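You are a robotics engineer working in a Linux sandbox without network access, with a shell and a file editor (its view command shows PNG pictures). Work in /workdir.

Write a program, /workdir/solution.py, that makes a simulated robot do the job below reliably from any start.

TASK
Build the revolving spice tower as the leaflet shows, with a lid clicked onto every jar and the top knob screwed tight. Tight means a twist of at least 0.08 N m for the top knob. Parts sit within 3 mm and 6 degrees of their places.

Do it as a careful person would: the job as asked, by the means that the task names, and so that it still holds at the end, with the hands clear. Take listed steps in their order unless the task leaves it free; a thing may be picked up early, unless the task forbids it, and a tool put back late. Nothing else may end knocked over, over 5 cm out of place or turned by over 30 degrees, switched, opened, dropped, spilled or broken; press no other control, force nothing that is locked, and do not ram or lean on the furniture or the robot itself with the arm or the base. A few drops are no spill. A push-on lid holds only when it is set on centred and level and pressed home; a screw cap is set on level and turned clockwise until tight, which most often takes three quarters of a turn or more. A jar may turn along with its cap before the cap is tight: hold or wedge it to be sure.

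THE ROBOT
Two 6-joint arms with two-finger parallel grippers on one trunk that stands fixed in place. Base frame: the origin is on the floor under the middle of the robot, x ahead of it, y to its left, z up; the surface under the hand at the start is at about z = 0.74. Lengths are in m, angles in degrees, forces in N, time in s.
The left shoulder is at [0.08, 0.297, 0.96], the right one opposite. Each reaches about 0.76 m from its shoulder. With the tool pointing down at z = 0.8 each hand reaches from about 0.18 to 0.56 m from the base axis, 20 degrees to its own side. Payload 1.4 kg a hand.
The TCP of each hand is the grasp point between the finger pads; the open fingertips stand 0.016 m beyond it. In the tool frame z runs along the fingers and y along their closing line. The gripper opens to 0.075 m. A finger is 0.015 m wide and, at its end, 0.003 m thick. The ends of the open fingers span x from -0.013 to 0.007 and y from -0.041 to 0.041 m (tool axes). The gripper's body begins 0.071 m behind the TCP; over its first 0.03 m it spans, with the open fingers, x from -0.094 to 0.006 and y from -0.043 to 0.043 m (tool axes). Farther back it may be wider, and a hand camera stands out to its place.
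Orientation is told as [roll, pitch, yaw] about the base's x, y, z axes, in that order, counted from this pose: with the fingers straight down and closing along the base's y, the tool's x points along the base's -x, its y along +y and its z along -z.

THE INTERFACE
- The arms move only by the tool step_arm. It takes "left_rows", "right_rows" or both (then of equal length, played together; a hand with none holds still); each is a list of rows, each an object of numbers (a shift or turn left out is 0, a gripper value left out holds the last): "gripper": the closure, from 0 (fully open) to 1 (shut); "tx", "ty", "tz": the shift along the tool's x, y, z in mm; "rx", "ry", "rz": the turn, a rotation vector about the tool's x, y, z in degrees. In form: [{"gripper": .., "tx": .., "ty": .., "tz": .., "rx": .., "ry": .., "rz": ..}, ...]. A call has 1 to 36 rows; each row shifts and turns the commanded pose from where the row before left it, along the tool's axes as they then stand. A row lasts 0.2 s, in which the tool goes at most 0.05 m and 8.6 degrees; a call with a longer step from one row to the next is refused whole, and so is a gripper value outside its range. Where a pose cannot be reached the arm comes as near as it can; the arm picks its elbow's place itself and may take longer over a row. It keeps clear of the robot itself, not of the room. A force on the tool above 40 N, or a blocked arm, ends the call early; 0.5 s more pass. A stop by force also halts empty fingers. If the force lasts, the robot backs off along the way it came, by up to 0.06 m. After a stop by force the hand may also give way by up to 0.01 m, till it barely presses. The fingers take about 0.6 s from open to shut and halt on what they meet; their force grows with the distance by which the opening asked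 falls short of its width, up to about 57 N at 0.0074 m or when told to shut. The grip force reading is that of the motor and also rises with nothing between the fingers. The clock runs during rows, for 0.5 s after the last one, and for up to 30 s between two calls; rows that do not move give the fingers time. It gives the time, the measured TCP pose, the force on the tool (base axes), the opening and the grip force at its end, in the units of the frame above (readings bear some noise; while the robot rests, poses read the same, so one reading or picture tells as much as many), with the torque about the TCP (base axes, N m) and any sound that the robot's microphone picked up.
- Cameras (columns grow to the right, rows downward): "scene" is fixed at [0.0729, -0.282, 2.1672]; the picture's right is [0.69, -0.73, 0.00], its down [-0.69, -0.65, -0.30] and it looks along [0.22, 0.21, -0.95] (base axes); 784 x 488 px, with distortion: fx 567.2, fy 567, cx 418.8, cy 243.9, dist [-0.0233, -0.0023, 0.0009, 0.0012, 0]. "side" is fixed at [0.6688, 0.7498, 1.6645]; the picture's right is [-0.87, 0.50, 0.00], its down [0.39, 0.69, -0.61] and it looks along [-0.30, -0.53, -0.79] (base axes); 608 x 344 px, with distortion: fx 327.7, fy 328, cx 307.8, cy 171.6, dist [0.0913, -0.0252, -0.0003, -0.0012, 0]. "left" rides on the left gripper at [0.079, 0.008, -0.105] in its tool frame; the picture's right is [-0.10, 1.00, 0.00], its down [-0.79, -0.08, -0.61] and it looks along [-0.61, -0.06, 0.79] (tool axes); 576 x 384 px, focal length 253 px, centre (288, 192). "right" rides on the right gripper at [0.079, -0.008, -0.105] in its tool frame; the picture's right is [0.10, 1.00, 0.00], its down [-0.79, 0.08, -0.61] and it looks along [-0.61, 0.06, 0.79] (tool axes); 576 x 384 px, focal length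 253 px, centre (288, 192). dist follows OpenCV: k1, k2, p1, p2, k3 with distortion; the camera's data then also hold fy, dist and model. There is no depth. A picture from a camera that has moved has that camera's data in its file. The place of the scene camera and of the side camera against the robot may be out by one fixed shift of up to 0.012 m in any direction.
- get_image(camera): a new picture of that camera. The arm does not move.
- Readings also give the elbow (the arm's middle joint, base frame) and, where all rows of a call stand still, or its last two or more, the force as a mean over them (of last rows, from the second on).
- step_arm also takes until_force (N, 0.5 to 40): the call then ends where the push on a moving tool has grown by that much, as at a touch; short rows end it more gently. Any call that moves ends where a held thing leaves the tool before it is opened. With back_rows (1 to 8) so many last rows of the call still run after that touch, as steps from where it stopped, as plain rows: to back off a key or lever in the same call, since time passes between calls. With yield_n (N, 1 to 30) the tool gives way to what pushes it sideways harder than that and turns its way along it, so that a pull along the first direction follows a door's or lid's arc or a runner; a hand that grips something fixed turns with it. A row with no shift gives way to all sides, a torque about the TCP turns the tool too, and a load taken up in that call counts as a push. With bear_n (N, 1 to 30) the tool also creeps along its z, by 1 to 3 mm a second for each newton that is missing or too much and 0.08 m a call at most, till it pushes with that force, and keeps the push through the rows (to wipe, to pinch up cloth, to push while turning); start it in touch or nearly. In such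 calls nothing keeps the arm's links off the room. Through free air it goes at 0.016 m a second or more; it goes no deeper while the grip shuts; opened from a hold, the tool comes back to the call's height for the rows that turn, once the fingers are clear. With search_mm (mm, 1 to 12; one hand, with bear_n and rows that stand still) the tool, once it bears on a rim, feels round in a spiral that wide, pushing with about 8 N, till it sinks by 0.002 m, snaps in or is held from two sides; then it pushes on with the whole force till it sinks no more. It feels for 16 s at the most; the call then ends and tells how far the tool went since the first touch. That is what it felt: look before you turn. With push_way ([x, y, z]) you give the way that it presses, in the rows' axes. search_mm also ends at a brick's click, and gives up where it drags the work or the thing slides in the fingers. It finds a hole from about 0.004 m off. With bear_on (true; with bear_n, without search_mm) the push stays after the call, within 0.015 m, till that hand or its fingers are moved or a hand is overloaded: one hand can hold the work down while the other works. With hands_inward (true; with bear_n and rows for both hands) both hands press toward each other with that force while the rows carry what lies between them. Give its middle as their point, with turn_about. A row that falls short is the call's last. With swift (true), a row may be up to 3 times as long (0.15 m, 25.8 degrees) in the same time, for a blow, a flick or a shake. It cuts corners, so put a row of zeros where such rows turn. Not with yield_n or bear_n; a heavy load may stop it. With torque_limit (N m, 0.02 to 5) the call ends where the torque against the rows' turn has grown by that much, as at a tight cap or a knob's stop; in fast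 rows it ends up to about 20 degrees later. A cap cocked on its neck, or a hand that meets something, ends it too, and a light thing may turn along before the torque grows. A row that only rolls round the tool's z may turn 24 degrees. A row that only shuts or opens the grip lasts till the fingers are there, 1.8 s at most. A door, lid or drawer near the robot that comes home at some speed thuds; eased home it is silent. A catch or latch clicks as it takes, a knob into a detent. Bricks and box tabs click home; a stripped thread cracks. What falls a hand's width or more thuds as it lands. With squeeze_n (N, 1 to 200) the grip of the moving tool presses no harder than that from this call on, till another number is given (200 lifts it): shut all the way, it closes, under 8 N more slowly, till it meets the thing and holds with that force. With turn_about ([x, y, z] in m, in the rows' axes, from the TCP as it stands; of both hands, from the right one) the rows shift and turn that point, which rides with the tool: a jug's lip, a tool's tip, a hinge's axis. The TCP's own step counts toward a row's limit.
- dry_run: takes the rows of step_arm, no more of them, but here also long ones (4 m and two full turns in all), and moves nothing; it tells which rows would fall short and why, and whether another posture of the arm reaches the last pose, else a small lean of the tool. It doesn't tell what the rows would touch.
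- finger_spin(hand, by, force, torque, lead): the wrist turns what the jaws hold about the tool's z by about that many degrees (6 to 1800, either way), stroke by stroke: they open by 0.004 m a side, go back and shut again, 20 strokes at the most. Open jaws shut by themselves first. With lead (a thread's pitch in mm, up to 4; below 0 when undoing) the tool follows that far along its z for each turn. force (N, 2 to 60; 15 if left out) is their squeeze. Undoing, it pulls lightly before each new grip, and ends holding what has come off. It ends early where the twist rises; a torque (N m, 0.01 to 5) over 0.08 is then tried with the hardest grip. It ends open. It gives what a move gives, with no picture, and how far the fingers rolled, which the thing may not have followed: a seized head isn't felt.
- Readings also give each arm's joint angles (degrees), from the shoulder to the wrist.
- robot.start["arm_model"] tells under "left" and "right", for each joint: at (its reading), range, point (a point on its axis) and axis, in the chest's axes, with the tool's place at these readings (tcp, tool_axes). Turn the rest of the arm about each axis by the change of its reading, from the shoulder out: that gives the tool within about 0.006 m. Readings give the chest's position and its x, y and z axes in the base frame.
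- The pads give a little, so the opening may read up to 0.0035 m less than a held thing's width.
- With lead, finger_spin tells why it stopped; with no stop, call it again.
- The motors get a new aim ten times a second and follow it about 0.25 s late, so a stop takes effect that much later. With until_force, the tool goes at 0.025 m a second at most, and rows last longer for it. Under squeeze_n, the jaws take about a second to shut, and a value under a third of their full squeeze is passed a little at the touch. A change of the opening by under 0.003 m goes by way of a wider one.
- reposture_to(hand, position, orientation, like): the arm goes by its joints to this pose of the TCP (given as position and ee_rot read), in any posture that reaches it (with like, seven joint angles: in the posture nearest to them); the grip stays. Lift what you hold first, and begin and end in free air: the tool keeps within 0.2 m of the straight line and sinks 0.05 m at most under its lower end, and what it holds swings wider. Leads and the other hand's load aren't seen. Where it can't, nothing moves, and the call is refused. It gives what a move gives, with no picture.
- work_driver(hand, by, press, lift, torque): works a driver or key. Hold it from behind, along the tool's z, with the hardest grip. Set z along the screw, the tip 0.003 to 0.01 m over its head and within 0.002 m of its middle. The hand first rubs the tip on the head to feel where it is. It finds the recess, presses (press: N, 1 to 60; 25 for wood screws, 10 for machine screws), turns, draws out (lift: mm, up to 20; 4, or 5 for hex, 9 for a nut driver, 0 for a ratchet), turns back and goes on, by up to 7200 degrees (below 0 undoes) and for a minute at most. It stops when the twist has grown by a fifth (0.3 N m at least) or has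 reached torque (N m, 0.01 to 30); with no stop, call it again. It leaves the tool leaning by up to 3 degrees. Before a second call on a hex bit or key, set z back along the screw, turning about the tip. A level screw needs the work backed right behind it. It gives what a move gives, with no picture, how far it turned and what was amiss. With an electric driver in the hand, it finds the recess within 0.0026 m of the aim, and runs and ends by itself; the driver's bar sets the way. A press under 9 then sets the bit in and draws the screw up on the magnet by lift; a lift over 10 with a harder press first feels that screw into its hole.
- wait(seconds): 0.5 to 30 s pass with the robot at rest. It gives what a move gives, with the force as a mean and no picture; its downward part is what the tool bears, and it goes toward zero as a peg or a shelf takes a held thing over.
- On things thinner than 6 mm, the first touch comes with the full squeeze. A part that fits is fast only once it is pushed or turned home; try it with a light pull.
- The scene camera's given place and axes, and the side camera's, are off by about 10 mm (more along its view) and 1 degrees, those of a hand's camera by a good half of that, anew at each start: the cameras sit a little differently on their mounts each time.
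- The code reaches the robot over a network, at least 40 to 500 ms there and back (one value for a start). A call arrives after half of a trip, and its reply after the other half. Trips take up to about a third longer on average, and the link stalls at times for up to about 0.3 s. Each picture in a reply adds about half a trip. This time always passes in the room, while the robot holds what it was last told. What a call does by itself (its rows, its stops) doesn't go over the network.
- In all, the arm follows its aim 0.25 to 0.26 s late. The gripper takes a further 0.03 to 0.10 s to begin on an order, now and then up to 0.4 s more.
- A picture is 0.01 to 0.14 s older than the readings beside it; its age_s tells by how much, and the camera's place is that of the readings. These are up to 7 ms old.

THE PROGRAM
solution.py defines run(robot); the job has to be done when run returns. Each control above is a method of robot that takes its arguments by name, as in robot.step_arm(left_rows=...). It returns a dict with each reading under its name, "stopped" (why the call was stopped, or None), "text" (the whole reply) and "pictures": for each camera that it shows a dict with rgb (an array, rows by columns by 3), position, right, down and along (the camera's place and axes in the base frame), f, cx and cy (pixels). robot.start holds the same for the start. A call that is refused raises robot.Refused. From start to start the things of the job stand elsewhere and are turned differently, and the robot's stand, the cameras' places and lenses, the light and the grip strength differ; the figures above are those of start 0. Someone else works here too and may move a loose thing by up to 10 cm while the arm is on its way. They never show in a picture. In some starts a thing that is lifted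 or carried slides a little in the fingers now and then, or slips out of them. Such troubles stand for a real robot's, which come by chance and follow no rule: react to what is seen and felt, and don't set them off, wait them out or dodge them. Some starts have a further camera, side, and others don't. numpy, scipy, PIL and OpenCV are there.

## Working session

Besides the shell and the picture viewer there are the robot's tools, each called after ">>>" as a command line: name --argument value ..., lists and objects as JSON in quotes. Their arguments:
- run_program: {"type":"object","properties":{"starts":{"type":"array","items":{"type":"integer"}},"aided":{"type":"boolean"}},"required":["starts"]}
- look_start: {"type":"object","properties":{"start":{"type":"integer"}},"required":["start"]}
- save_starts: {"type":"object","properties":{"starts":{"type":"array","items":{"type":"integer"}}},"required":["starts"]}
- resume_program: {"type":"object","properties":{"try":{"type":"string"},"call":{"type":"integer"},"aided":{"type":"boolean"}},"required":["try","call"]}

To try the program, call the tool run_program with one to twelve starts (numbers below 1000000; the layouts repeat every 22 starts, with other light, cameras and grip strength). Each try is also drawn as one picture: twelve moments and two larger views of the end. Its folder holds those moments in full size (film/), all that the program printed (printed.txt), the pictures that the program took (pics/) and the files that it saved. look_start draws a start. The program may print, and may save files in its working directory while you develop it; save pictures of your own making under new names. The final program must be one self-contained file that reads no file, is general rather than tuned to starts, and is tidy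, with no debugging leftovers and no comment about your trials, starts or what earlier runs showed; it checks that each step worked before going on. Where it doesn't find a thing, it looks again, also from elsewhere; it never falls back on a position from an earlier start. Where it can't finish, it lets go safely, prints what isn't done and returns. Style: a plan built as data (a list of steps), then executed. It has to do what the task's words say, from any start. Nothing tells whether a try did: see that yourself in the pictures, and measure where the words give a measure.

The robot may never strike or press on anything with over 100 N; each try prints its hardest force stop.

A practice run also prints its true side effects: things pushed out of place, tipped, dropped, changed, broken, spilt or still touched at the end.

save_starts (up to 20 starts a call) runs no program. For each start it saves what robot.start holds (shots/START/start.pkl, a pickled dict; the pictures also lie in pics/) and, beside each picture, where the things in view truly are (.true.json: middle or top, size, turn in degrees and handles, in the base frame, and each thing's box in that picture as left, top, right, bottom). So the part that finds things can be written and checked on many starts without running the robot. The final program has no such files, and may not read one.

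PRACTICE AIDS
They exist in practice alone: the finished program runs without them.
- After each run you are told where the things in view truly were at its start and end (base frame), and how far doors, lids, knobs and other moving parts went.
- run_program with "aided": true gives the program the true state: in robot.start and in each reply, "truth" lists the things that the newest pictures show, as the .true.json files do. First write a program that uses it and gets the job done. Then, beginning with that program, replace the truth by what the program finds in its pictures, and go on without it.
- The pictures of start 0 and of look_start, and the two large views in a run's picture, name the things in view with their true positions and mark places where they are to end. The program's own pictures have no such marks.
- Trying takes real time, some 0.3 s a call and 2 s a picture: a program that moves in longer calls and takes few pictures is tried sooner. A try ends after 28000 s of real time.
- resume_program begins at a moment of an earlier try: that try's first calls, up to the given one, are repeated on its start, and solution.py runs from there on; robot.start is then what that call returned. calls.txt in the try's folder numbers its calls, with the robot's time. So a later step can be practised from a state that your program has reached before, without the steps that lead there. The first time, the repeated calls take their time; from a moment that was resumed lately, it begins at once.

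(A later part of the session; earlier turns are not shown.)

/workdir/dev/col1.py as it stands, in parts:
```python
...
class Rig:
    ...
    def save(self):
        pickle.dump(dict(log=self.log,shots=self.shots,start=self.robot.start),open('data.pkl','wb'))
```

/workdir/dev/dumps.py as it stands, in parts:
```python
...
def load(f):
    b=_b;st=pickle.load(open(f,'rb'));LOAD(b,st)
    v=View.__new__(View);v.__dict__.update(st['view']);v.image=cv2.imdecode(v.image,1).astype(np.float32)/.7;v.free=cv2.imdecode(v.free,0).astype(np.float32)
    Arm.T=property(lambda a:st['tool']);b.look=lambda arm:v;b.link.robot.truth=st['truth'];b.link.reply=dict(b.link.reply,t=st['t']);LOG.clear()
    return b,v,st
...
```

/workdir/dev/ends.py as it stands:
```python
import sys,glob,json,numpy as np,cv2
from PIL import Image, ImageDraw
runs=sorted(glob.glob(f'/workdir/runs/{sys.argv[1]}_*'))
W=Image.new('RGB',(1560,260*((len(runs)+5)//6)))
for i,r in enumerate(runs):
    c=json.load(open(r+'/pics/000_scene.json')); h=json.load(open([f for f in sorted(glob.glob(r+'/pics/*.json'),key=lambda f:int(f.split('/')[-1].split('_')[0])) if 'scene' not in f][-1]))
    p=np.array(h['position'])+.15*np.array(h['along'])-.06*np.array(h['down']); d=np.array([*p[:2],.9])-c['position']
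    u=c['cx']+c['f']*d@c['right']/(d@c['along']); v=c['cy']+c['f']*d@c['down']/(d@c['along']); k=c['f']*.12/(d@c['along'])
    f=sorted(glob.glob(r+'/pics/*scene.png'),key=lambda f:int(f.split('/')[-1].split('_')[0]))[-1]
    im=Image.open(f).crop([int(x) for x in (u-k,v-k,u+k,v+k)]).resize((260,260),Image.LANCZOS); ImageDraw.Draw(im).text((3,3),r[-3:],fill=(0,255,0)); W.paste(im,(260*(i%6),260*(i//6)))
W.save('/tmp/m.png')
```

```bash
cd /workdir; cat src/bench.py; cat src/vision.py
```

```text
# ---------------------------------------------------------------- the bench and what lies on it

# Places to look at: ahead of the mat's middle, to the arm's own side, and the turn of the view in degrees.
SURVEY = ((-0.18, 0.46, 20), (0.02, 0.48, -20), (0.2, 0.38, 10), (0.12, 0.18, -20),
          (-0.02, 0.25, 25), (-0.19, 0.27, -20), (-0.19, 0.06, 15), (0.02, 0.0, 0))
TOWER_ROOM = Shape("room for the tower", "brown", 0, [(0, 0, 130, 0, 0, 180)])


def sight_axes(arm, ray, steepness=1.0):
    """Axes of which x and y cross a line of sight, y as the fingers close; a small steepness lays x flatter."""
    closing = arm.T[:3, 1]
    depth = unit(np.cross(np.cross(closing, ray) * (1, 1, steepness), closing))
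    return np.c_[np.cross(closing, depth), closing, depth]


class Bench:
    """The two arms, and what they know of the things before them."""

    def __init__(self, robot):
        self.link = Link(robot)
        self.arms = {hand: Arm(self.link, hand) for hand in SIDE}
        self.parts, self.traces = [], []
        self.site = self.overhead = self.out = None

    def space(self, *without):
        return Space(self.site, [part for part in self.parts if part not in without])

    def loose(self, shape=None):
        held = [arm.held for arm in self.arms.values()]
        return [part for part in self.parts if part.seat is None and part not in held and shape in (None, part.shape)]

    @property
    def holder(self):
        return next((arm for arm in self.arms.values() if arm.held), None)

    def lack(self, shape):
        return shape.count - sum(part.shape is shape for part in self.parts)

    def missing(self):
        return [shape for shape in SHAPES for _ in range(self.lack(shape))]

    def forget(self, part):
        """Gives a part up as lost, and notes where to look for it first."""
        DEBUG("FORGET", part.shape.name, part.place)
        self.parts.remove(part)
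        self.traces.append(part.place)

    @staticmethod
    def rest(arm):
        side = SIDE[arm.hand]
        return solve_joints(arm.hand, tool_pose((0.12, 0.56 * side, 1.0), math.radians(75) * side, math.radians(10)))

    def go(self, arm, q, space=None):
        """Takes an arm, with what it holds, to these joint angles; the other one makes way first."""
        if self.out not in (None, arm):
            self.park()
        self.out = arm
        arm.travel((space or self.space(arm.held)).route(arm, q, laden_balls(arm)))

    def park(self, space=None):
        if self.out:
            self.go(self.out, self.rest(self.out), space)
            self.out.synchronise()
            self.out = None

    def look(self, arm):
        view = arm.look()
        arm.calibration.cover_hand(view, arm.gap + 0.008 * bool(arm.held))
        if arm.held:
            arm.held.T = arm.T @ arm.hold
        return view

    def look_down(self):
        picture = self.link.picture("scene")
        view = View("scene", picture, wood_gains([np.float32(picture["rgb"])]))
        view.T = (self.overhead or view).T
        return view

    def tour(self, arm, space, sights):
        """The hand's views of these places, each given with the turn from which it is seen."""
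        views = []
        for place, turn in sights:
            if (q := viewpoint(arm, space, place, math.radians(turn) * SIDE[arm.hand])) is not None:
                self.go(arm, q, space)
                views.append(arm.look())
        return views

    @staticmethod
    def round_trip(arm, mat):
        return [(apply(mat.T, (ahead, aside * SIDE[arm.hand], 0)), turn) for ahead, aside, turn in SURVEY]

    def survey(self):
        """Looks the bench over from both hands, calibrates the arms on what they see and finds the parts."""
        for arm in self.arms.values():
            arm.follow(np.linspace(arm.q, self.rest(arm), 20)[1:])
            arm.synchronise(0.02)
        overhead = self.look_down()
        mat = find_mat(overhead)
        if mat is None:
            raise Trouble("the mat is not to be seen")
        space, views = Space(Site(overhead, mat), [Part(TOWER_ROOM, mat.T)]), [overhead]
        for arm in self.arms.values():
            own = self.tour(arm, space, self.round_trip(arm, mat))
            self.park(space)
            arm.gains = wood_gains([view.image for view in own])
            arm.calibration.fit_mount(own)
            for view in own:
                view.image *= arm.gains
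                view.T = arm.calibration.tool(view.q, view.drive) @ arm.calibration.mount
                arm.calibration.cover_hand(view, FULL_GAP)
            views += own
        survey = Survey(views, {hand: arm.calibration for hand, arm in self.arms.items()}, mat)
        survey.begin(overhead)
        self.site, self.overhead = Site(overhead, mat), overhead
        for view in views:
            self.site.cover_leaflet(view)
        self.parts = find_parts(self.site, views, self.missing())
        survey.polish({part: self.site.slack(part) for part in self.parts}, (4, 3, 2.5))
        DEBUG("survey", len(views), len(self.parts))

    def search(self, *doubted):
        """Looks for the missing parts, and for more of the doubted shapes: where they last were, or else all over.

        Gives the views that it took.
        """
        views, traces, self.traces = [], self.traces, []
        for arm in sorted(self.arms.values(), key=lambda arm: arm is not self.out):
            sights = [(np.r_[place[:2] + shift, MAT_Z], turn) for place in traces if place[1] * SIDE[arm.hand] > 0
                      for shift, turn in (((0.03, 0), 30), ((-0.07, 0), 0), ((0.03, 0), -30))]
            if sights or not traces:
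                arm.fingers(FULL_GAP)
                for view in self.tour(arm, self.space(), sights or self.round_trip(arm, self.site.mat)):
                    arm.calibration.cover_hand(view, FULL_GAP)
                    views.append(view)
        self.park()
        views.append(self.look_down())
        for view in views:
            self.site.cover_leaflet(view)
        KEEP(self, views)
        for part in self.loose():
            near = [view for view in best_views(views, part.middle) if np.linalg.norm(view.eye - part.middle) < 0.45]
            if len(near) > 1 and match(part, near, self.parts, level_shifts(0.003, MM)).max() < FAINT:
                DEBUG("not confirmed", part.shape.name, part.place)
                self.parts.remove(part)
        found = find_parts(self.site, views, [*self.missing(), *doubted], self.parts)
        self.parts += found
        DEBUG("search", len(views), [(p.shape.name, p.place.round(3).tolist(), p.axis.round(2).tolist()) for p in found], [s.name for s in self.missing()])
        return views

    def see_loose(self, arm, part):
        """Corrects a part's pose by a close view, or gives the part up where the view does not show it."""
        view, others = self.look(arm), self.space(part).parts
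        DUMP(self, "loose", view, part=self.parts.index(part))
        axes, line = sight_axes(arm, part.middle - view.eye, 0.15), np.arange(-7, 8) * MM
        guesses, scores = [Part(part.shape.dulled(), T) for T in (part.T, *part.rivals)], []
        for guess in guesses:
            slide_to_match(guess, [view], others, grid(line, line, [0]) @ axes.T)
            if len(part.shape.pockets) or abs(guess.axis[2]) < 0.7:
                fit_pose(guess, [view], others, (0.001, 0.001, FIRM, FIRM, FIRM, 0.05))
            score = fit_pose(guess, [view], others, (0.002, 0.002, FIRM, FIRM, FIRM, FIRM),
                             frame=pose(axes, guess.place))
            scores.append(score + (upturned(guess, view) if guess.upside_down else 0))
        best = np.argmax(scores)
        DEBUG("hover", part.shape.name, scores[best], (difference(guesses[best].T, part.T)[:3] @ level_axes(arm.T) * 1e3).round(1), *["%.2f@%.2f" % (s, g.axis[2]) for s, g in zip(scores, guesses) if part.rivals])
        if scores[0] < 0.55: SNAP(view, [guesses[best]], "hover")
        if scores[best] < FAINT:
            self.forget(part)
            raise Trouble(f"the {part.shape.name} is no longer where it was")
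        part.T, part.rivals = guesses[best].T, []
        if best:
            raise Trouble(f"the {part.shape.name} lies otherwise than it seemed to")

    def see_held(self, arm):
        """Measures how the held part sits in the fingers; it may have slid or swung between them.

        Only a tall part's sides tell how far it is from the camera.
        """
        if arm.empty:
            raise Trouble(f"the {arm.held.shape.name} has left the fingers")
        view, part = self.look(arm), Part(arm.held.shape.dulled(shaded=True), arm.held.T)
        DUMP(self, "held", view)
        tall = part.shape.height > 0.04
        axes, pads, others = sight_axes(arm, part.middle - view.eye), apply(arm.T, PAD), self.space(arm.held).parts
        slides, guesses = grid(np.arange(-14, 14.1, 0.7), [0], np.arange(-12, 13, 2)) * MM, []
        doubt = np.abs(slides) @ (8, 0, 10 if tall else 40) + (np.abs(slides) > 0.0041) @ (0.1, 0, 0.15)
        for swing in np.radians(np.arange(-60, 61, 3)):
            T = turned(part.T, pads, axes[:, 1] * swing)
            scores = match(Part(part.shape, T), [view], others, slides @ axes.T) - doubt
            guesses.append((scores.max() - 0.25 * bool(swing) - 0.12 * abs(swing), 0.02 if swing else 0.0015,
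                            shifted(T, axes @ slides[scores.argmax()])))
        _, play, part.T = max(guesses, key=lambda guess: guess[0])
        slack = (0.001, 0.0005, 0.001 if tall else 0.0001, 0.003, play, 0.003)
        score = fit_pose(part, [view], others, slack, frame=pose(axes, pads))
        DEBUG("held", score, (d := difference(part.T, arm.held.T).reshape(2, 3) @ level_axes(arm.T) * [[1e3], [57.3]]).ravel().round(1)[[0, 2, 4]], ERR(self, part, arm))
        if np.abs(d).max() > 3 or score < .4: SNAP(view, [part], "slid")
        arm.held.T, arm.hold = part.T, inverse(arm.T) @ part.T
        return view

    def free_spots(self, part, count):
        """Level places, well apart, where there is most room to put a part down."""
        mat, space = self.site.mat, self.space(part)
        spots = apply(mat.T, grid(np.arange(-0.27, 0.13, 0.02), np.arange(-0.5, 0.51, 0.02), [0]))
        spots[:, 2] = self.site.ground(spots)
        size = max(part.shape.radius, part.shape.height / 2)
        spots = spots[(np.abs(mat.depth(spots)) > size + 0.02) & (self.site.inside_table(spots) > size + 0.05)]
        room = np.min([np.linalg.norm((spots - middle)[:, :2], axis=1) - min(extent, 0.08)
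                       for middle, extent in zip(space.middles, space.sizes)], 0) - size
        remoteness = np.hypot(spots[:, 0] - 0.4, spots[:, 1] / 2)
        liking = np.minimum(room, 0.07) + 0.01 * (spots[:, 2] == MAT_Z) - 0.03 * remoteness
        chosen = []
        for spot in spots[room > 0.012][np.argsort(-liking[room > 0.012])]:
            if len(chosen) < count and all(np.linalg.norm(spot - other) > 0.07 for other in chosen):
                chosen.append(spot)
        return chosen

# ---------------------------------------------------------------- pictures

GLINT, CREASE, RIM, PALE_RIM = range(4)
WOOD = np.array([170, 130, 82], np.float32)
EITHER_WAY = np.array([[0.33, 1.0], [0.34, 0.0], [0.33, -1.0]], np.float32)


def sample(image, uv):
    """Bilinear samples of an image at an array of pixel places."""
    count = np.size(uv) // 2
    places = np.zeros(((count // 256 + 1) * 256, 2), np.float32)
    places[:count] = np.reshape(uv, (-1, 2))
    out = cv2.remap(image, places.clip(-1e4, 1e4).reshape(-1, 256, 2), None, cv2.INTER_LINEAR,
                    borderMode=cv2.BORDER_REPLICATE)
    return out.reshape((-1,) + image.shape[2:])[:count].reshape(np.shape(uv)[:-1] + image.shape[2:])


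def ramp(value, low, high):
    return np.clip((value - low) / (high - low), 0, 1)


def wood_gains(images):
    """The gains that give the table's wood its usual colour in a camera's images."""
    pixels = np.vstack([image[::4, ::4].reshape(-1, 3) for image in images])
    red, green, blue = pixels.T
    wood = (red > 1.5 * blue) & (green > 1.15 * blue) & (red > green) & (red > 60)
    return WOOD / np.median(pixels[wood], 0) if wood.sum() > 200 else np.ones(3, np.float32)


def warmth(image):
    return (image[..., 0] - image[..., 2]) / (image[..., 0] + image[..., 2] + 8)


def colour_share(image, colour):
    """From 0 to 1, how surely each pixel is red, brown or yellow; glare changes little in it."""
    red, green, blue = np.moveaxis(image, -1, 0)
    if colour == "yellow":
        return ramp(green - 1.3 * blue, 34, 52) * (red > green)
    redness = red - 1.8 * green + 0.8 * blue
    vivid = np.maximum(ramp(redness, 52, 78), ramp(redness / (green + 15), 0.9, 1.3))
    return vivid if colour == "red" else ramp(redness / np.minimum(green + 20, 100), 0.08, 0.16) * (1 - vivid)


class View:
    """A picture with the best known pose T of its camera."""

    def __init__(self, camera, picture, gains=1):
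        self.camera = camera
        self.image = cv2.GaussianBlur(np.asarray(picture["rgb"], np.float32), (0, 0), 0.6) * gains
        axes = np.array([picture["right"], picture["down"], picture["along"]], float).T
        self.T = self.given = pose(rot(rotvec(axes)), picture["position"])
        self.f = np.array([picture["f"], picture.get("fy", picture["f"])], float)
        self.centre = np.array([picture["cx"], picture["cy"]]) - 0.5
        self.dist = np.asarray(picture["dist"], float) if picture.get("dist") is not None else None
        self.free = np.zeros(self.image.shape[:2], np.float32)
        self.free[3:-3, 3:-3] = 1
        self.patches = None

    @property
    def eye(self):
        return self.T[:3, 3]

    def distort(self, xy):
        if self.dist is None:
            return xy
        k1, k2, p1, p2, k3 = self.dist
        x, y = xy[..., 0], xy[..., 1]
        r2 = np.minimum(x * x + y * y, 2.0)
        scale = 1 + r2 * (k1 + r2 * (k2 + r2 * k3))
        return np.stack([x * scale + 2 * p1 * x * y + p2 * (r2 + 2 * x * x),
                         y * scale + 2 * p2 * x * y + p1 * (r2 + 2 * y * y)], -1)

    def project(self, points):
        p = (np.asarray(points) - self.eye) @ self.T[:3, :3]
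        return self.distort(p[..., :2] / np.maximum(p[..., 2:], 1e-3)) * self.f + self.centre

    def rays(self, uv):
        seen = (np.asarray(uv, float) - self.centre) / self.f
        xy = seen
        for _ in range(5):
            xy = xy + seen - self.distort(xy)
        return unit(np.concatenate([xy, np.ones_like(xy[..., :1])], -1) @ self.T[:3, :3].T)

    def on_plane(self, uv, z):
        ray = self.rays(uv)
        return self.eye + ray * (z - self.eye[2]) / np.minimum(ray[..., 2:], -1e-3)

    def shows(self, uv):
        return sample(self.free, uv) > 0.99

    def cover(self, corners):
        """Marks what lies behind the hull of these points as not shown."""
        hull = cv2.convexHull(self.project(corners).clip(-1e4, 1e4).round().astype(np.int32))
        cv2.fillConvexPoly(self.free, hull, 0)
        cv2.polylines(self.free, [hull], True, 0, 5)

    def normals(self, points, tangents):
        """Pixel places of edge points, and the normals to the left of their tangents."""
        uv = self.project(points)
        along = unit(self.project(points + 1e-5 * tangents) - uv)
        return uv, np.stack([along[..., 1], -along[..., 0]], -1)

    def slopes(self, points, normals):
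        """How many pixels an edge moves along its normal for a metre along each base axis."""
        uv = self.project(points)
        return np.stack([((self.project(points + 1e-6 * e) - uv) * normals).sum(-1) for e in np.eye(3)], -1) * 1e6


def hidden(shape, T, points, eye, pad=-0.0003):
    """Which of the points the part hides from the eye."""
    back = inverse(T)
    p = apply(back, points)[:, None, :]
    d = apply(back, eye) - p
    x, y, outer, inner, bottom, top = shape.tubes.T
    rise = np.where(np.abs(d[..., 2]) < 1e-9, 1e-9, d[..., 2])
    ta, tb = (bottom - pad - p[..., 2]) / rise, (top + pad - p[..., 2]) / rise
    t0, t1 = np.maximum(np.minimum(ta, tb), 0), np.minimum(np.maximum(ta, tb), 1)
    px, py, dx, dy = p[..., 0] - x, p[..., 1] - y, d[..., 0], d[..., 1]
    nearest = np.clip(-(px * dx + py * dy) / (dx * dx + dy * dy + 1e-12), t0, t1)
    r0, r1, least = (np.hypot(px + t * dx, py + t * dy) for t in (t0, t1, nearest))
    return ((t0 < t1) & (least < outer + pad) & (np.maximum(r0, r1) > inner - pad)).any(1)


def outline(shape, T, view, spacing=3.0):
    """The part's visible edges: points and tangents in its own frame, and the kind of each.

    On the silhouette (RIM, or PALE_RIM where the part has no telling colour) View.normals point outward.
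    """
    eye = apply(inverse(T), view.eye)
    step = spacing * np.linalg.norm(eye - UP * shape.height / 2) / view.f[0]
    points, tangents, tags = [], [], []

    def circle(x, y, radius, z, tag):
        a = np.linspace(0, 2 * np.pi, int(np.clip(2 * np.pi * radius / step, 12, 120)), endpoint=False)
        points.append(np.stack([x + radius * np.cos(a), y + radius * np.sin(a), z + 0 * a], 1))
        tangents.append(np.stack([-np.sin(a), np.cos(a), 0 * a], 1))
        tags.append(np.full(len(a), tag))

    glinting = len(shape.glints) > 0 and T[2, 2] > 0.8 and unit(eye - UP * shape.height)[2] > 0.3
    for k, (x, y, outer, inner, bottom, top) in enumerate(shape.tubes):
        for j, (radius, z) in enumerate(((outer, top), (outer, bottom), (inner, top), (inner, bottom))):
            if radius > 0 and not (glinting and z > 0.01):
                circle(x, y, radius, z, 10 * k + j)
        away = math.hypot(eye[0] - x, eye[1] - y)
        if away > outer:
            count = int((top - bottom) * away / math.hypot(away, eye[2] - top) / step)
            z = bottom + (top - bottom) * (np.arange(count) + 0.5) / max(count, 1)
            for side in (-1, 1):
                a = math.atan2(eye[1] - y, eye[0] - x) + side * math.acos(outer / away)
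                points.append(np.stack([x + outer * math.cos(a) + 0 * z, y + outer * math.sin(a) + 0 * z, z], 1))
                tangents.append(np.tile(UP, (count, 1)))
                tags.append(np.full(count, 10 * k + 4))
    for k, (radius, z) in enumerate(shape.glints if glinting else ()):
        circle(0, 0, radius, z, -1 - k)
    points, tangents, tags = np.vstack(points), np.vstack(tangents), np.concatenate(tags)
    keep = ~hidden(shape, np.eye(4), points + np.outer(tags < 0, UP * MM), eye)
    points, tangents, tags = points[keep], tangents[keep], tags[keep]
    aside = unit(np.cross(tangents, points - eye)) * step / spacing
    left, right = (hidden(shape, np.eye(4), eye + 3 * (points + s * aside - eye), eye, 0) for s in (1, -1))
    tangents[left & ~right] *= -1
    kinds = np.select([tags < 0, left == right, points[:, 2] < shape.painted], [GLINT, CREASE, RIM], PALE_RIM)
    keep = (kinds != CREASE) | (shape.colour != "glass")
    return points[keep], tangents[keep], kinds[keep]


def edge_contrast(view, uv, normals, kinds, tint):
    """How plainly the picture shows each edge at these pixel places, in grey levels."""
    contrast = np.zeros(uv.shape[:-1], np.float32)
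    glint = kinds == GLINT
    at, across = uv[..., ~glint, :], normals[~glint]
    drop = sample(view.image, at - across) - sample(view.image, at + across)
    either = drop @ EITHER_WAY
    contrast[..., ~glint] = np.where(kinds[~glint] == RIM, drop @ tint, np.hypot(either[..., 0], either[..., 1]))
    if glint.any():
        at, across = uv[..., glint, :], 2.2 * normals[glint]
        inner, middle, outer = (sample(view.image, at + k * across) @ tint for k in (-1, 0, 1))
        contrast[..., glint] = 1.5 * (middle - (inner + outer) / 2 - 0.3 * np.abs(inner - outer))
    return contrast


def find_edges(view, uv, normals, kinds, tint, reach):
    """The offset along each normal to the likeliest edge, and that edge's contrast."""
    offsets = np.arange(-reach, reach + 0.01, 0.5)
    contrast = edge_contrast(view, uv + offsets[:, None, None] * normals, normals, kinds, tint).T
    middle = contrast[:, 1:-1]
    peaks = (middle >= contrast[:, :-2]) & (middle > contrast[:, 2:])
    liking = np.sqrt(np.maximum(middle, 0)) * peaks * np.exp(-(offsets[1:-1] / reach) ** 2)
    rows, best = np.arange(len(uv)), liking.argmax(1) + 1
    a, b, c = (contrast[rows, best + k] for k in (-1, 0, 1))
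    offset = offsets[best] + 0.25 * np.clip((a - c) / np.minimum(a - 2 * b + c, -1e-6), -1, 1)
    return offset, np.where(liking.max(1) > 0, b, 0)
```

```bash
cd /workdir; ls runs/037_start247/pics | tr '\n' ' ' | sed 's/[0-9]*_[a-z]*.json//g' | cut -c1-3000; echo; grep -n get_image runs/037_start247/calls.txt | sed -n 60,100p
```

```text
 000_left.png  000_right.png  000_scene.png  000_side.png  007_scene.png  009_left.png  012_left.png  014_left.png  017_left.png  019_left.png  021_left.png  024_left.png  026_left.png  031_right.png  034_right.png  036_right.png  039_right.png  041_right.png  043_right.png  046_right.png  048_right.png  056_right.png  061_right.png  064_right.png  067_right.png  074_right.png  077_scene.png  080_right.png  085_right.png  088_right.png  1001_scene.png  1004_left.png  1006_left.png  1008_left.png  1010_left.png  1012_left.png  1014_left.png  1016_left.png  1018_left.png  1023_right.png  1025_right.png  1027_right.png  1029_right.png  1031_right.png  1033_right.png  1035_right.png  1037_right.png  103_right.png  1040_scene.png  1043_left.png  1045_left.png  1047_left.png  1049_left.png  1051_left.png  1053_left.png  1055_left.png  1057_left.png  1062_right.png  1064_right.png  1066_right.png  1068_right.png  1070_right.png  1072_right.png  1074_right.png  1076_right.png  1079_scene.png  1082_left.png  1084_left.png  1086_left.png  1088_left.png  108_right.png  1090_left.png  1092_left.png  1094_left.png  1096_left.png  1101_right.png  1103_right.png  1105_right.png  1107_right.png  1109_right.png  1111_right.png  1113_right.png  1115_right.png  1118_scene.png  1121_left.png  1123_left.png  1125_left.png  1127_left.png  1129_left.png  1131_left.png  1133_left.png  1135_left.png  113_right.png  1140_right.png  1142_right.png  1144_right.png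  1146_right.png  1148_right.png  1150_right.png  1152_right.png  1154_right.png  1157_scene.png  115_right.png  126_right.png  129_right.png  137_right.png  143_left.png  148_left.png  150_left.png  160_left.png  163_left.png  171_left.png  175_left.png  178_left.png  180_left.png  182_left.png  185_scene.png  188_left.png  192_left.png  195_left.png  204_left.png  210_right.png  218_right.png  221_right.png  229_right.png  237_left.png  241_left.png  243_left.png  253_left.png  256_left.png  260_left.png  262_left.png  274_left.png  281_right.png  285_right.png  287_right.png  299_right.png  302_right.png  309_right.png  315_left.png  319_left.png  321_left.png  332_left.png  337_right.png  345_right.png  350_left.png  354_left.png  356_left.png  368_left.png  371_scene.png  374_left.png  378_left.png  379_scene.png  381_left.png  386_left.png  391_left.png  396_left.png  410_left.png  417_right.png  420_right.png  422_right.png  425_scene.png  428_right.png  434_right.png  435_scene.png  437_right.png  448_right.png  452_right.png  456_right.png  459_right.png  468_right.png  473_left.png  477_left.png  479_left.png  489_left.png  492_left.png  499_left.png  504_right.png  512_right.png  515_right.png  519_right.png  521_right.png  530_right.png  533_right.png  541_right.png  544_right.png  551_right.png  554_right.png  561_right.png  564_right.png  572_right.png  575_right.png  582_right.png  585_right.png  589_right.png  591_right.png  600_right.png  604_right.png  606_right.png  608_right.png  611_scene.png  

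238:238 476.2 s get_image
244:244 499.2 s get_image
248:248 504.6 s get_image
250:250 510.1 s get_image
261:261 525.9 s get_image
264:264 532.2 s get_image
271:271 546.2 s get_image
276:276 561.9 s get_image
280:280 567.3 s get_image
282:282 571.5 s get_image
292:292 585.9 s get_image
297:297 603.6 s get_image
304:304 618.2 s get_image
309:309 635.0 s get_image
313:313 640.4 s get_image
315:315 644.6 s get_image
326:326 660.1 s get_image
329:329 668.8 s get_image
332:332 681.1 s get_image
336:336 687.3 s get_image
337:337 687.9 s get_image
339:339 692.9 s get_image
344:344 699.8 s get_image
349:349 706.7 s get_image
354:354 713.6 s get_image
367:367 741.6 s get_image
374:374 761.2 s get_image
376:376 763.7 s get_image
378:378 766.2 s get_image
381:381 773.5 s get_image
384:384 787.0 s get_image
390:390 795.8 s get_image
391:391 796.5 s get_image
393:393 801.3 s get_image
404:404 822.6 s get_image
408:408 828.9 s get_image
412:412 835.0 s get_image
414:414 838.6 s get_image
423:423 852.2 s get_image
428:428 868.8 s get_image
432:432 874.9 s get_image
```

```bash
cd /workdir; for f in runs/03[01]*/log.txt runs/02[6-9]*/log.txt; do echo "== $f"; grep -A14 -E "^[0-9]+ overhead" $f | grep -E "overhead|tower|rod|stud|slid" | cut -c1-170; done | head -150
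```

```text
== runs/030_start185/log.txt
== runs/030_start186/log.txt
== runs/030_start187/log.txt
== runs/030_start188/log.txt
== runs/030_start191/log.txt
== runs/030_start205/log.txt
== runs/031_start173/log.txt
621 overhead
621 tower 0.824 [ 2.  -0.2 -0.2 -0.7]
626 rod 0.607 [ 0.1 -1.   1.1  0. ]
642 stud [-1.  -1.5  2.2] [-0.2  2.3 -4.5] [ -0.7   0.3 -12.4]
652 slid 2 [ 0.5 -0.1  0.1]
659 tower 0.736 [ 0.7  2.2 -0.5  0.3]
671 overhead
671 tower 0.786 [ 0.9  1.2 -0.8 -0.2]
678 rod 0.0 [ 0.1 -0.   0.6 -0. ]
690 stud [-2.   0.1  2.1] [-0.3 -0.3 -7.1] [ -0.4  -0.2 -16.4]
695 slid 1 [0.5 1.  1.1]
702 tower 0.609 [ 2.2 -2.1  0.9 -0.8]
== runs/031_start174/log.txt
605 overhead
605 tower 0.702 [-0.7 -0.  -0.4 -0.3]
611 rod 0.365 [-0.  -1.5  0.2  0. ]
626 stud [-1.7 -1.   2. ] [-0.1 -0.7 -3.8] [ 1.2 -0.1 -6. ] [  0.4   1.  -10. ]
642 slid 4 [ 3.3 -2.   1.3]
648 tower 0.693 [ 0.9  0.1 -0.1  1.5]
671 overhead
671 tower 0.698 [-0.7 -0.3  0.1  0.2]
676 rod 0.0 [-0.  0.  0. -0.]
691 stud [-0.1 -0.6  3.5] [ 0.8 -0.8 -3.6] [  2.2   0.2 -13. ]
696 slid 1 [3.  0.2 0.5]
702 tower 0.618 [  0.8  -0.7   0.2 -14.1]
== runs/031_start175/log.txt
705 overhead
705 tower 0.841 [ 0.9  0.7  0.4 -0.3]
710 rod 0.347 [ 0.1 -0.5  0.2  0. ]
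729 stud [-2.1  0.4  1.2] [-1.2  0.5 -3.2] [-1.6  1.1 -4. ] [-2.3  0.8 -4.8] [-1.7  1.  -4.2]
733 rod 0.335 [ 0.1 -0.2  0.2  0. ]
752 stud [-1.9  1.6  2.2] [-0.9  1.  -3.4] [-1.1  0.2 -4. ] [-1.9  0.5 -5. ] [ -2.    0.  -15.2]
762 slid 2 [-2.  -0.2  0.3]
769 tower 0.714 [ 0.5 -0.6 -0.  -0.1]
781 overhead
781 tower 0.798 [ 0.1 -0.8 -0.3  0. ]
787 rod 0.0 [ 0.1 -0.   0.6  0. ]
809 stud [-2.  -0.6  1.7] [ 0.2 -1.4 -3.1] [-0.1 -0.2 -4.1] [ 0.2  0.7 -4.3] [ -0.3   0.8 -13. ]
816 slid 1 [-0.1  0.5  1. ]
822 tower 0.626 [ 1.2 -0.7  0.6 -0.4]
== runs/031_start192/log.txt
598 overhead
598 tower 0.854 [ 0.3  0.8  0.7 -0.4]
604 rod 0.19 [ 0.1  3.  -1.3 -0. ]
623 stud [-2.4  0.6  0.1] [ 0.5 -0.7 -4.5] [-0.9  0.8 -6.3] [ -2.2   0.1 -16.8]
632 slid 2 [0.3 0.2 1.6]
640 tower 0.785 [-0.6 -0.3 -1.5  0. ]
651 overhead
651 tower 0.823 [-0.7 -0.3  1.4 -0. ]
657 rod 0.42 [ 0.1 -0.  -1.2 -0. ]
669 stud [-1.5  1.   2.5] [ 0.3 -0.4 -5. ] [  0.8  -0.6 -12.9]
675 slid 1 [2.  0.6 0. ]
681 tower 0.593 [ 1.5 -0.7 -0.6  4.1]
== runs/031_start193/log.txt
644 overhead
644 tower 0.731 [ 0.9 -0.1 -0.3  0.3]
649 rod 0.526 [-0.  -0.1  0.3 -0. ]
667 stud [-2.3  1.5  2.9] [-0.1  1.1 -3.6] [ -1.5   0.  -12.3]
676 slid 2 [-0.7  0.1  0. ]
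683 tower 0.727 [-0.2 -0.9 -0.7  0. ]
698 overhead
698 tower 0.735 [0.4 1.2 0.1 0.2]
703 rod 0.739 [-0.1  0.7 -0.6 -0. ]
718 stud [-0.9 -1.1  2.7] [ 0.2 -1.5 -3.5] [ 0.1  0.1 -3.6] [ -0.3   0.9 -12.5]
723 slid 1 [ 0.2 -0.8  1.8]
729 tower 0.598 [ 0.  -0.5  0.7 -0.1]
== runs/031_start209/log.txt
650 overhead
650 tower 0.676 [ 1.2  0.4 -0.7  0.4]
658 rod 0.169 [-0.  -0.   0.8  0. ]
674 stud [-1.4 -1.4  3. ] [ 0.4 -0.6 -3.3] [ 1.  -1.3 -8.5] [  0.4   0.  -13. ]
692 slid 5 [ 2.9 -2.1  4. ]
700 tower 0.653 [-1.6 -0.6  1.2  0.3]
725 overhead
725 tower 0.791 [ 1.4 -1.1 -0.8  0.2]
731 rod 0.284 [-0.1  1.5  0.4  0. ]
751 stud [-2.2 -0.3  1.2] [ 0.6 -1.  -5.5] [  0.8  -0.8 -13.3]
757 slid 1 [1.3 0.4 0.8]
764 tower 0.613 [-0.1 -1.7  0.4 -0.5]
== runs/026_start154/log.txt
== runs/026_start158/log.txt
== runs/026_start160/log.txt
== runs/026_start171/log.txt
== runs/027_start172/log.txt
== runs/027_start176/log.txt
== runs/027_start180/log.txt
== runs/027_start182/log.txt
== runs/027_start189/log.txt
== runs/027_start190/log.txt
== runs/028_start176/log.txt
== runs/029_start177/log.txt
== runs/029_start178/log.txt
== runs/029_start179/log.txt
== runs/029_start181/log.txt
== runs/029_start183/log.txt
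== runs/029_start184/log.txt
```

```bash
cd /workdir; for f in runs/0[23]*/log.txt; do grep -E "^[0-9]+ (overhead|rod|stud|slid)" $f | awk -v f=$(echo $f | cut -d/ -f2) '{print f, $0}' | cut -c1-150; done | grep -E "^0(2[6-9]|3)" | grep -vE "slid" | awk '{ if ($3=="rod") printf "\n%s rod %s %s %s %s |", $1,$4,$5,$6,$7; else if ($3=="overhead") printf "\n%s OVERHEAD", $1; else printf " stud..%s", $NF }' | head -150
```

```text
027_start172 rod 0.888 [-0. -0.5 -0.1 | stud..-9.3]
027_start172 rod 0.615 [-0.1 -2.5 0.7 | stud..-9.9] stud..-20.6]
027_start176 rod 0.539 [-0. -0.8 -0.4 | stud..]
027_start176 rod 0.132 [-0.1 -7.5 0.2 |
027_start176 rod 0.157 [ 0. 0.1 | stud..-9.5]
027_start176 rod 0.0 [-0.1 -0. 0.2 |
027_start176 rod 0.0 [-0. 0.1 -0.1 | stud..-14.4]
027_start180 rod 0.564 [-0. -1.2 -0.1 | stud..-15.4]
027_start180 rod 0.229 [-0.1 0.1 0.4 |
027_start180 rod 0.315 [ 0. 0.1 | stud..-16.1]
027_start180 rod 0.0 [-0.1 0. 0.3 |
027_start180 rod 0.0 [-0. -0. -0.8 | stud..-14.4]
027_start182 rod 0.884 [-0. -0. 0.2 | stud..-11.1]
027_start182 rod 0.491 [-0.1 -0.1 -0.3 | stud..]
027_start182 rod 0.254 [-0. -0. -0. |
027_start182 rod 0.249 [-0. -0. -0.1 | stud..-13.8]
027_start189 rod 0.832 [-0. 0.4 -0.6 | stud..-15.7]
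027_start189 rod 0.073 [-0.1 4.6 -0.1 |
027_start189 rod 0.24 [ 0.1 0. | stud..]
027_start189 rod 0.641 [-0. 0.1 0.7 | stud..-14.1]
027_start190 rod 0.566 [-0. -0. -0.4 | stud..-12.3]
027_start190 rod 0.278 [-0.1 9.2 0. |
027_start190 rod 0.393 [-0.1 -0. 0.1 | stud..]
027_start190 rod 0.0 [ 0. 0.1 |
027_start190 rod 0.0 [-0. -0. -0.4 | stud..]
029_start177 rod 0.898 [-0. 0.1 -0.2 | stud..-10.6]
029_start177 rod 0.29 [-0.1 1.4 -0.3 |
029_start177 rod 0.258 [-0. 0.2 0.4 | stud..-17.1]
029_start177 rod 0.0 [ 0. 0.1 |
029_start177 rod 0.0 [-0. -0. 0.1 | stud..-13.2]
029_start178 rod 0.854 [ 0. 0.2 | stud..-10.1]
029_start178 rod 0.328 [-0.1 1.4 -0.3 |
029_start178 rod 0.351 [-0.1 -0. 0.3 | stud..]
029_start178 rod 0.0 [0. 0. 0. |
029_start178 rod 0.152 [-0. 1.5 -0.1 | stud..-13.6]
029_start179 rod 0.87 [ 0. 0.5 | stud..-14.4]
029_start179 rod 0.517 [-0.1 -0.6 -1.5 | stud..-11.8]
029_start179 rod 0.495 [-0.1 0.1 -0.8 | stud..-12.8]
029_start181 rod 0.351 [-0. -1.5 -0. |
029_start181 rod 0.4 [ 0. -1.5 | stud..-11.9]
029_start181 rod 0.486 [-0.1 -0.1 -1.3 | stud..-12.8]
029_start181 rod 0.786 [-0.1 0.2 -0.6 | stud..-10.5]
029_start183 rod 0.885 [-0. 0.6 0.1 | stud..-10.1]
029_start183 rod 0.381 [-0.2 -0. -0.1 | stud..-17.1]
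029_start183 rod 0.219 [-0. -1.5 0. |
029_start184 rod 0.896 [0. 0.4 0.9 | stud..-11.8]
029_start184 rod 0.339 [-0.1 -0.2 -0.1 |
029_start184 rod 0.473 [ 0.1 0.1 | stud..-14.8]
029_start184 rod 0.0 [ 0. -0.1 |
029_start184 rod 0.0 [ 0. -0. | stud..-17.2]
030_start185 rod 0.822 [ 0. -0.3 | stud..-13.9]
030_start185 rod 0.231 [-0.1 -1.3 -0.9 |
030_start185 rod 0.201 [-0.1 0. 0.2 | stud..-4.2]
030_start185 rod 0.336 [-0.1 0. 0.2 | stud..-15.3]
030_start185 rod 0.0 [-0.1 -0. 0.1 |
030_start185 rod 0.0 [-0. 0. -0.1 | stud..-16.8]
030_start186 rod 0.884 [ 0. -0.3 | stud..-15.6]
030_start186 rod 0.206 [-0.1 0.1 0.2 |
030_start186 rod 0.226 [-0.1 -1.5 -0. | stud..-14.7]
030_start186 rod 0.528 [-0. 0.2 0.2 | stud..-18.4]
030_start187 rod 0.55 [-0. -0.1 0.4 | stud..-11.7]
030_start187 rod 0.274 [-0.1 -0. 0.2 |
030_start187 rod 0.116 [ 0. 0.1 | stud..-11.5]
030_start187 rod 0.338 [-0.1 -1.3 -0.5 |
030_start187 rod 0.31 [ 0.1 -0. | stud..-11.5]
030_start188 rod 0.762 [ 0. -0.5 | stud..-14.5]
030_start188 rod 0.632 [-0.1 -0.7 1.7 | stud..-13.7] stud..-16.5]
030_start191 rod 0.469 [-0. -0.6 -0.2 | stud..-17.1]
030_start191 rod 0.449 [-0.1 -1.9 0.3 | stud..-14.5]
030_start191 rod 0.0 [ 0.1 -0. |
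030_start191 rod 0.0 [-0. -0. -0.2 | stud..]
030_start205 rod 0.84 [ 0. -0.1 | stud..-14.4]
030_start205 rod 0.19 [-0.2 -0.1 -0.1 |
030_start205 rod 0.084 [-0. 7.6 -0. | stud..-16.7]
030_start205 rod 0.0 [-0. -0. -0.5 |
030_start205 rod 0.0 [ 0. 0. | stud..-15.6]
031_start173 rod 0.645 [-0. 0.8 0. | stud..-11.1]
031_start173 OVERHEAD
031_start173 rod 0.607 [ 0.1 -1. | stud..-12.4]
031_start173 OVERHEAD
031_start173 rod 0.0 [ 0.1 -0. | stud..-16.4]
031_start174 rod 0.668 [ 0. -0.4 | stud..-10.6]
031_start174 OVERHEAD
031_start174 rod 0.365 [-0. -1.5 0.2 | stud..]
031_start174 OVERHEAD
031_start174 rod 0.0 [-0. 0. 0. | stud..]
031_start175 rod 0.833 [-0. 0.1 -0.2 | stud..-10.8]
031_start175 OVERHEAD
031_start175 rod 0.347 [ 0.1 -0.5 | stud..-4.2]
031_start175 rod 0.335 [ 0.1 -0.2 | stud..-15.2]
031_start175 OVERHEAD
031_start175 rod 0.0 [ 0.1 -0. | stud..]
031_start192 rod 0.855 [-0. -0.1 0. | stud..-13.3]
031_start192 OVERHEAD
031_start192 rod 0.19 [ 0.1 3. | stud..-16.8]
031_start192 OVERHEAD
031_start192 rod 0.42 [ 0.1 -0. | stud..-12.9]
031_start193 rod 0.655 [0. 1.4 0.9 | stud..-12.5]
031_start193 OVERHEAD
031_start193 rod 0.526 [-0. -0.1 0.3 | stud..-12.3]
031_start193 OVERHEAD
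031_start193 rod 0.739 [-0.1 0.7 -0.6 | stud..-12.5]
031_start209 rod 0.62 [-0. -0.1 -0.1 | stud..-12.2]
031_start209 OVERHEAD
031_start209 rod 0.169 [-0. -0. 0.8 | stud..]
031_start209 OVERHEAD
031_start209 rod 0.284 [-0.1 1.5 0.4 | stud..-13.3]
```

```bash
cd /workdir; python3 - <<'E'
from PIL import Image
fs=['379_scene','381_left','386_left','391_left','396_left','410_left']
W=Image.new('RGB',(576*3,384*2))
for i,f in enumerate(fs): W.paste(Image.open(f'runs/037_start247/pics/{f}.png').resize((576,384)),(576*(i%3),384*(i//3)))
W.save('/tmp/m.png')
import json
for f in fs[1:]: print(f,json.load(open(f'runs/037_start247/pics/{f}.json'))['position'])
E
sed -n 335,372p runs/037_start247/calls.txt
```

```text
381_left [0.4121, 0.0064, 0.9971]
386_left [0.4102, -0.0055, 0.9949]
391_left [0.4112, -0.0034, 0.9948]
396_left [0.4126, -0.0057, 0.9954]
410_left [0.4147, -0.0356, 0.9253]
335 687.3 s step_arm
336 687.3 s get_image
337 687.9 s get_image
338 692.9 s step_arm
339 692.9 s get_image
340 695.2 s step_arm
341 697.0 s step_arm
342 697.9 s step_arm
343 699.7 s step_arm
344 699.8 s get_image
345 702.1 s step_arm
346 703.9 s step_arm
347 704.8 s step_arm
348 706.6 s step_arm
349 706.7 s get_image
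350 709.0 s step_arm
351 710.8 s step_arm
352 711.8 s step_arm
353 713.6 s step_arm
354 713.6 s get_image
355 716.0 s step_arm
356 717.7 s step_arm
357 721.1 s step_arm
358 724.5 s step_arm
359 725.8 s step_arm
360 728.7 s step_arm
361 731.7 s step_arm
362 734.7 s step_arm
363 737.7 s step_arm
364 738.6 s step_arm
365 739.6 s step_arm
366 741.6 s step_arm
367 741.6 s get_image
368 743.8 s step_arm
369 744.7 s step_arm
370 752.6 s step_arm
371 753.3 s step_arm
372 754.1 s reposture_to
```

View /tmp/m.png

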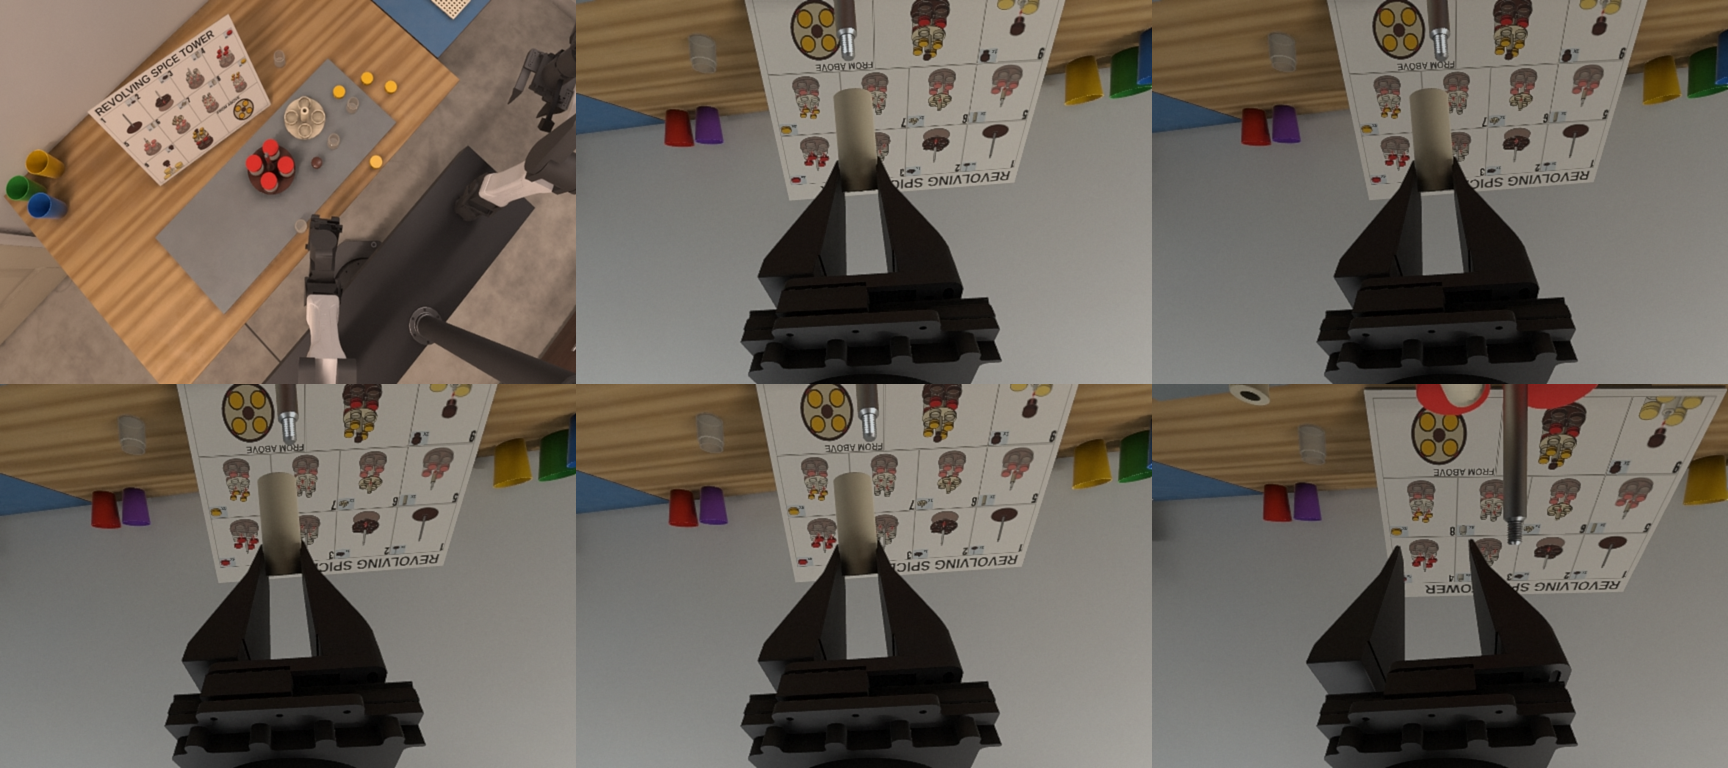

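```bash
cd /workdir; grep -h " slid " runs/02[6-9]*/log.txt runs/03*/log.txt | cut -d' ' -f2- | tr '\n' ';' | cut -c1-2500; echo; for n in "large carousel" "spacer" "small carousel" "top knob"; do echo $n; grep -h "placed $n" runs/02[6-9]*/log.txt runs/03*/log.txt | awk '{printf "%s ", $(NF-1)}'; echo; done; grep -n "FAINT, PLAIN\|^PLAIN\|^FAINT" src/*.py; for d in runs/035* runs/037*; do echo $d $(tail -1 $d/calls.txt) $(grep -c get_image $d/calls.txt); done
```

```text
slid 3 [ 0.5 -0.2  0.3];slid 2 [0.1 0.7 0.8];slid 1 [ 1.8 -0.7  0.9];slid 3 [1.1 0.2 0.4];slid 3 [ 1.6 -0.5 -0.3];slid 1 [ 0.4 -0.3  0.6];slid 3 [2.  0.5 0.2];slid 2 [ 0.1 -0.5  0.2];slid 1 [ 1.   0.1 -0.4];slid 3 [1.4 1.2 0.6];slid 2 [-1.   0.9  0.3];slid 1 [-0.2  0.2  1. ];slid 3 [ 0.3 -0.2  1.2];slid 6 [4.5 1.1 6.6];slid 1 [1.  0.6 1. ];slid 3 [3.5 0.3 1.4];slid 2 [ 0.1  1.3 -0.6];slid 1 [ 2.7 -0.4  0.5];slid 3 [-0.  -0.1  0.7];slid 2 [-1.6 -0.1  1. ];slid 1 [-1.   0.1  0.8];slid 3 [ 0.4 -0.5  0.2];slid 2 [-1.   0.4  0.5];TROUBLE the small carousel has slid in the fingers ['__init__', 'look'];slid 1 [1.9 1.  0.6];slid 3 [ 0.4 -0.8 -0.7];slid 2 [-1.5 -0.2  2. ];slid 1 [ 0.1 -1.3  2. ];slid 3 [-2.1  1.1 -1.2];slid 2 [-1.  -0.2  1.1];slid 1 [-0.1 -0.4  0.8];slid 3 [0.7 0.1 1.3];slid 0 [ 17.1   1.  102.9];slid 3 [1.  0.2 0.3];slid 2 [ 0.8 -0.1  0.3];slid 1 [ 1.1 -0.   1.2];slid 3 [0.8 0.  0.1];TROUBLE the spacer tube has slid in the fingers ['thread', 'attempts', 'look'];slid 2 [-0.9  1.   0.9];slid 2 [1.6 0.3 5.5];slid 3 [ 0.8 -0.3  0.2];slid 2 [-1.3 -0.8 -0.1];slid 1 [-0.7  0.8  0.8];slid 3 [-0.1 -1.   0.8];slid 4 [ 5.5  0.2 10.8];slid 1 [1.3 0.2 0.5];slid 3 [ 1.6 -0.3  1.1];slid 2 [ 0.8  1.8 -0.5];slid 1 [ 2.5 -0.6 -0.3];slid 3 [ 0.5 -0.3  0.5];slid 2 [0.4 0.7 0.2];TROUBLE the small carousel has slid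 in the fingers ['__init__', 'look'];slid 1 [ 1.1 -0.8 -0.3];slid 3 [ 1.9 -0.2  0.4];slid 3 [2.3 0.1 2. ];slid 1 [0.7 0.8 0.9];slid 3 [ 0.9 -0.1  0.6];slid 2 [ 0.5 -0.1  0.1];slid 1 [0.5 1.  1.1];slid 3 [0.  1.1 0.9];slid 4 [ 3.3 -2.   1.3];slid 1 [3.  0.2 0.5];slid 3 [ 0.1  0.1 -0.1];slid 2 [-2.  -0.2  0.3];slid 1 [-0.1  0.5  1. ];slid 3 [ 0.4 -0.5  0.6];slid 2 [0.3 0.2 1.6];slid 1 [2.  0.6 0. ];slid 3 [ 0.9 -0.9  0.5];slid 2 [-0.7  0.1  0. ];slid 1 [ 0.2 -0.8  1.8];slid 3 [1.4 1.7 0.1];slid 5 [ 2.9 -2.1  4. ];slid 1 [1.3 0.4 0.8];

large carousel
0.755 0.816 0.815 0.774 0.764 0.819 0.786 0.837 0.803 0.808 0.826 0.854 0.783 0.85 0.809 0.749 0.8 0.841 0.754 0.809 0.796 0.782 0.759 0.836 
spacer
0.791 0.601 0.733 0.733 0.602 0.744 0.798 0.698 0.714 0.74 0.0 0.819 0.752 0.719 0.731 0.778 0.748 0.666 0.783 0.719 0.762 0.604 0.747 0.684 
small carousel
0.77 0.726 0.725 0.774 0.807 0.734 0.717 0.714 0.773 0.79 0.72 0.764 0.809 0.677 0.772 0.712 0.789 0.765 0.776 0.776 0.729 0.753 0.756 
top knob
0.821 0.741 0.755 0.785 0.806 0.815 0.707 0.772 0.722 0.758 0.787 0.789 0.777 0.655 0.797 0.779 0.712 0.757 0.802 0.79 0.768 0.751 0.734 
src/finder.py:5:FAINT, PLAIN, CERTAIN = 0.36, 0.45, 0.72
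runs/035_start226 764 1558.7 s get_image 133
runs/035_start227 714 1550.6 s get_image 124
runs/035_start228 707 1538.7 s get_image 122
runs/035_start229 762 1759.2 s get_image 130
runs/035_start230 727 1595.4 s get_image 123
runs/035_start231 798 1979.5 s get_image 138
runs/035_start232 792 1836.7 s get_image 136
runs/035_start233 785 1687.6 s get_image 139
runs/035_start234 1104 2409.9 s get_image 196
runs/035_start235 886 2059.5 s get_image 154
runs/035_start236 761 1597.0 s get_image 131
runs/035_start237 803 1593.6 s get_image 134
runs/037_start238 768 1596.3 s get_image 141
runs/037_start239 708 1549.6 s get_image 124
runs/037_start240 731 1511.2 s get_image 129
runs/037_start241 758 1778.7 s get_image 127
runs/037_start242 747 1715.9 s get_image 135
runs/037_start243 822 2005.8 s get_image 141
runs/037_start244 759 1768.5 s get_image 135
runs/037_start245 759 1736.5 s get_image 132
runs/037_start246 779 1708.9 s get_image 137
runs/037_start247 1102 2043.3 s get_image 304
```

```bash
cd /workdir; python3 dev/ends.py 037
```

```text
(no output)
```

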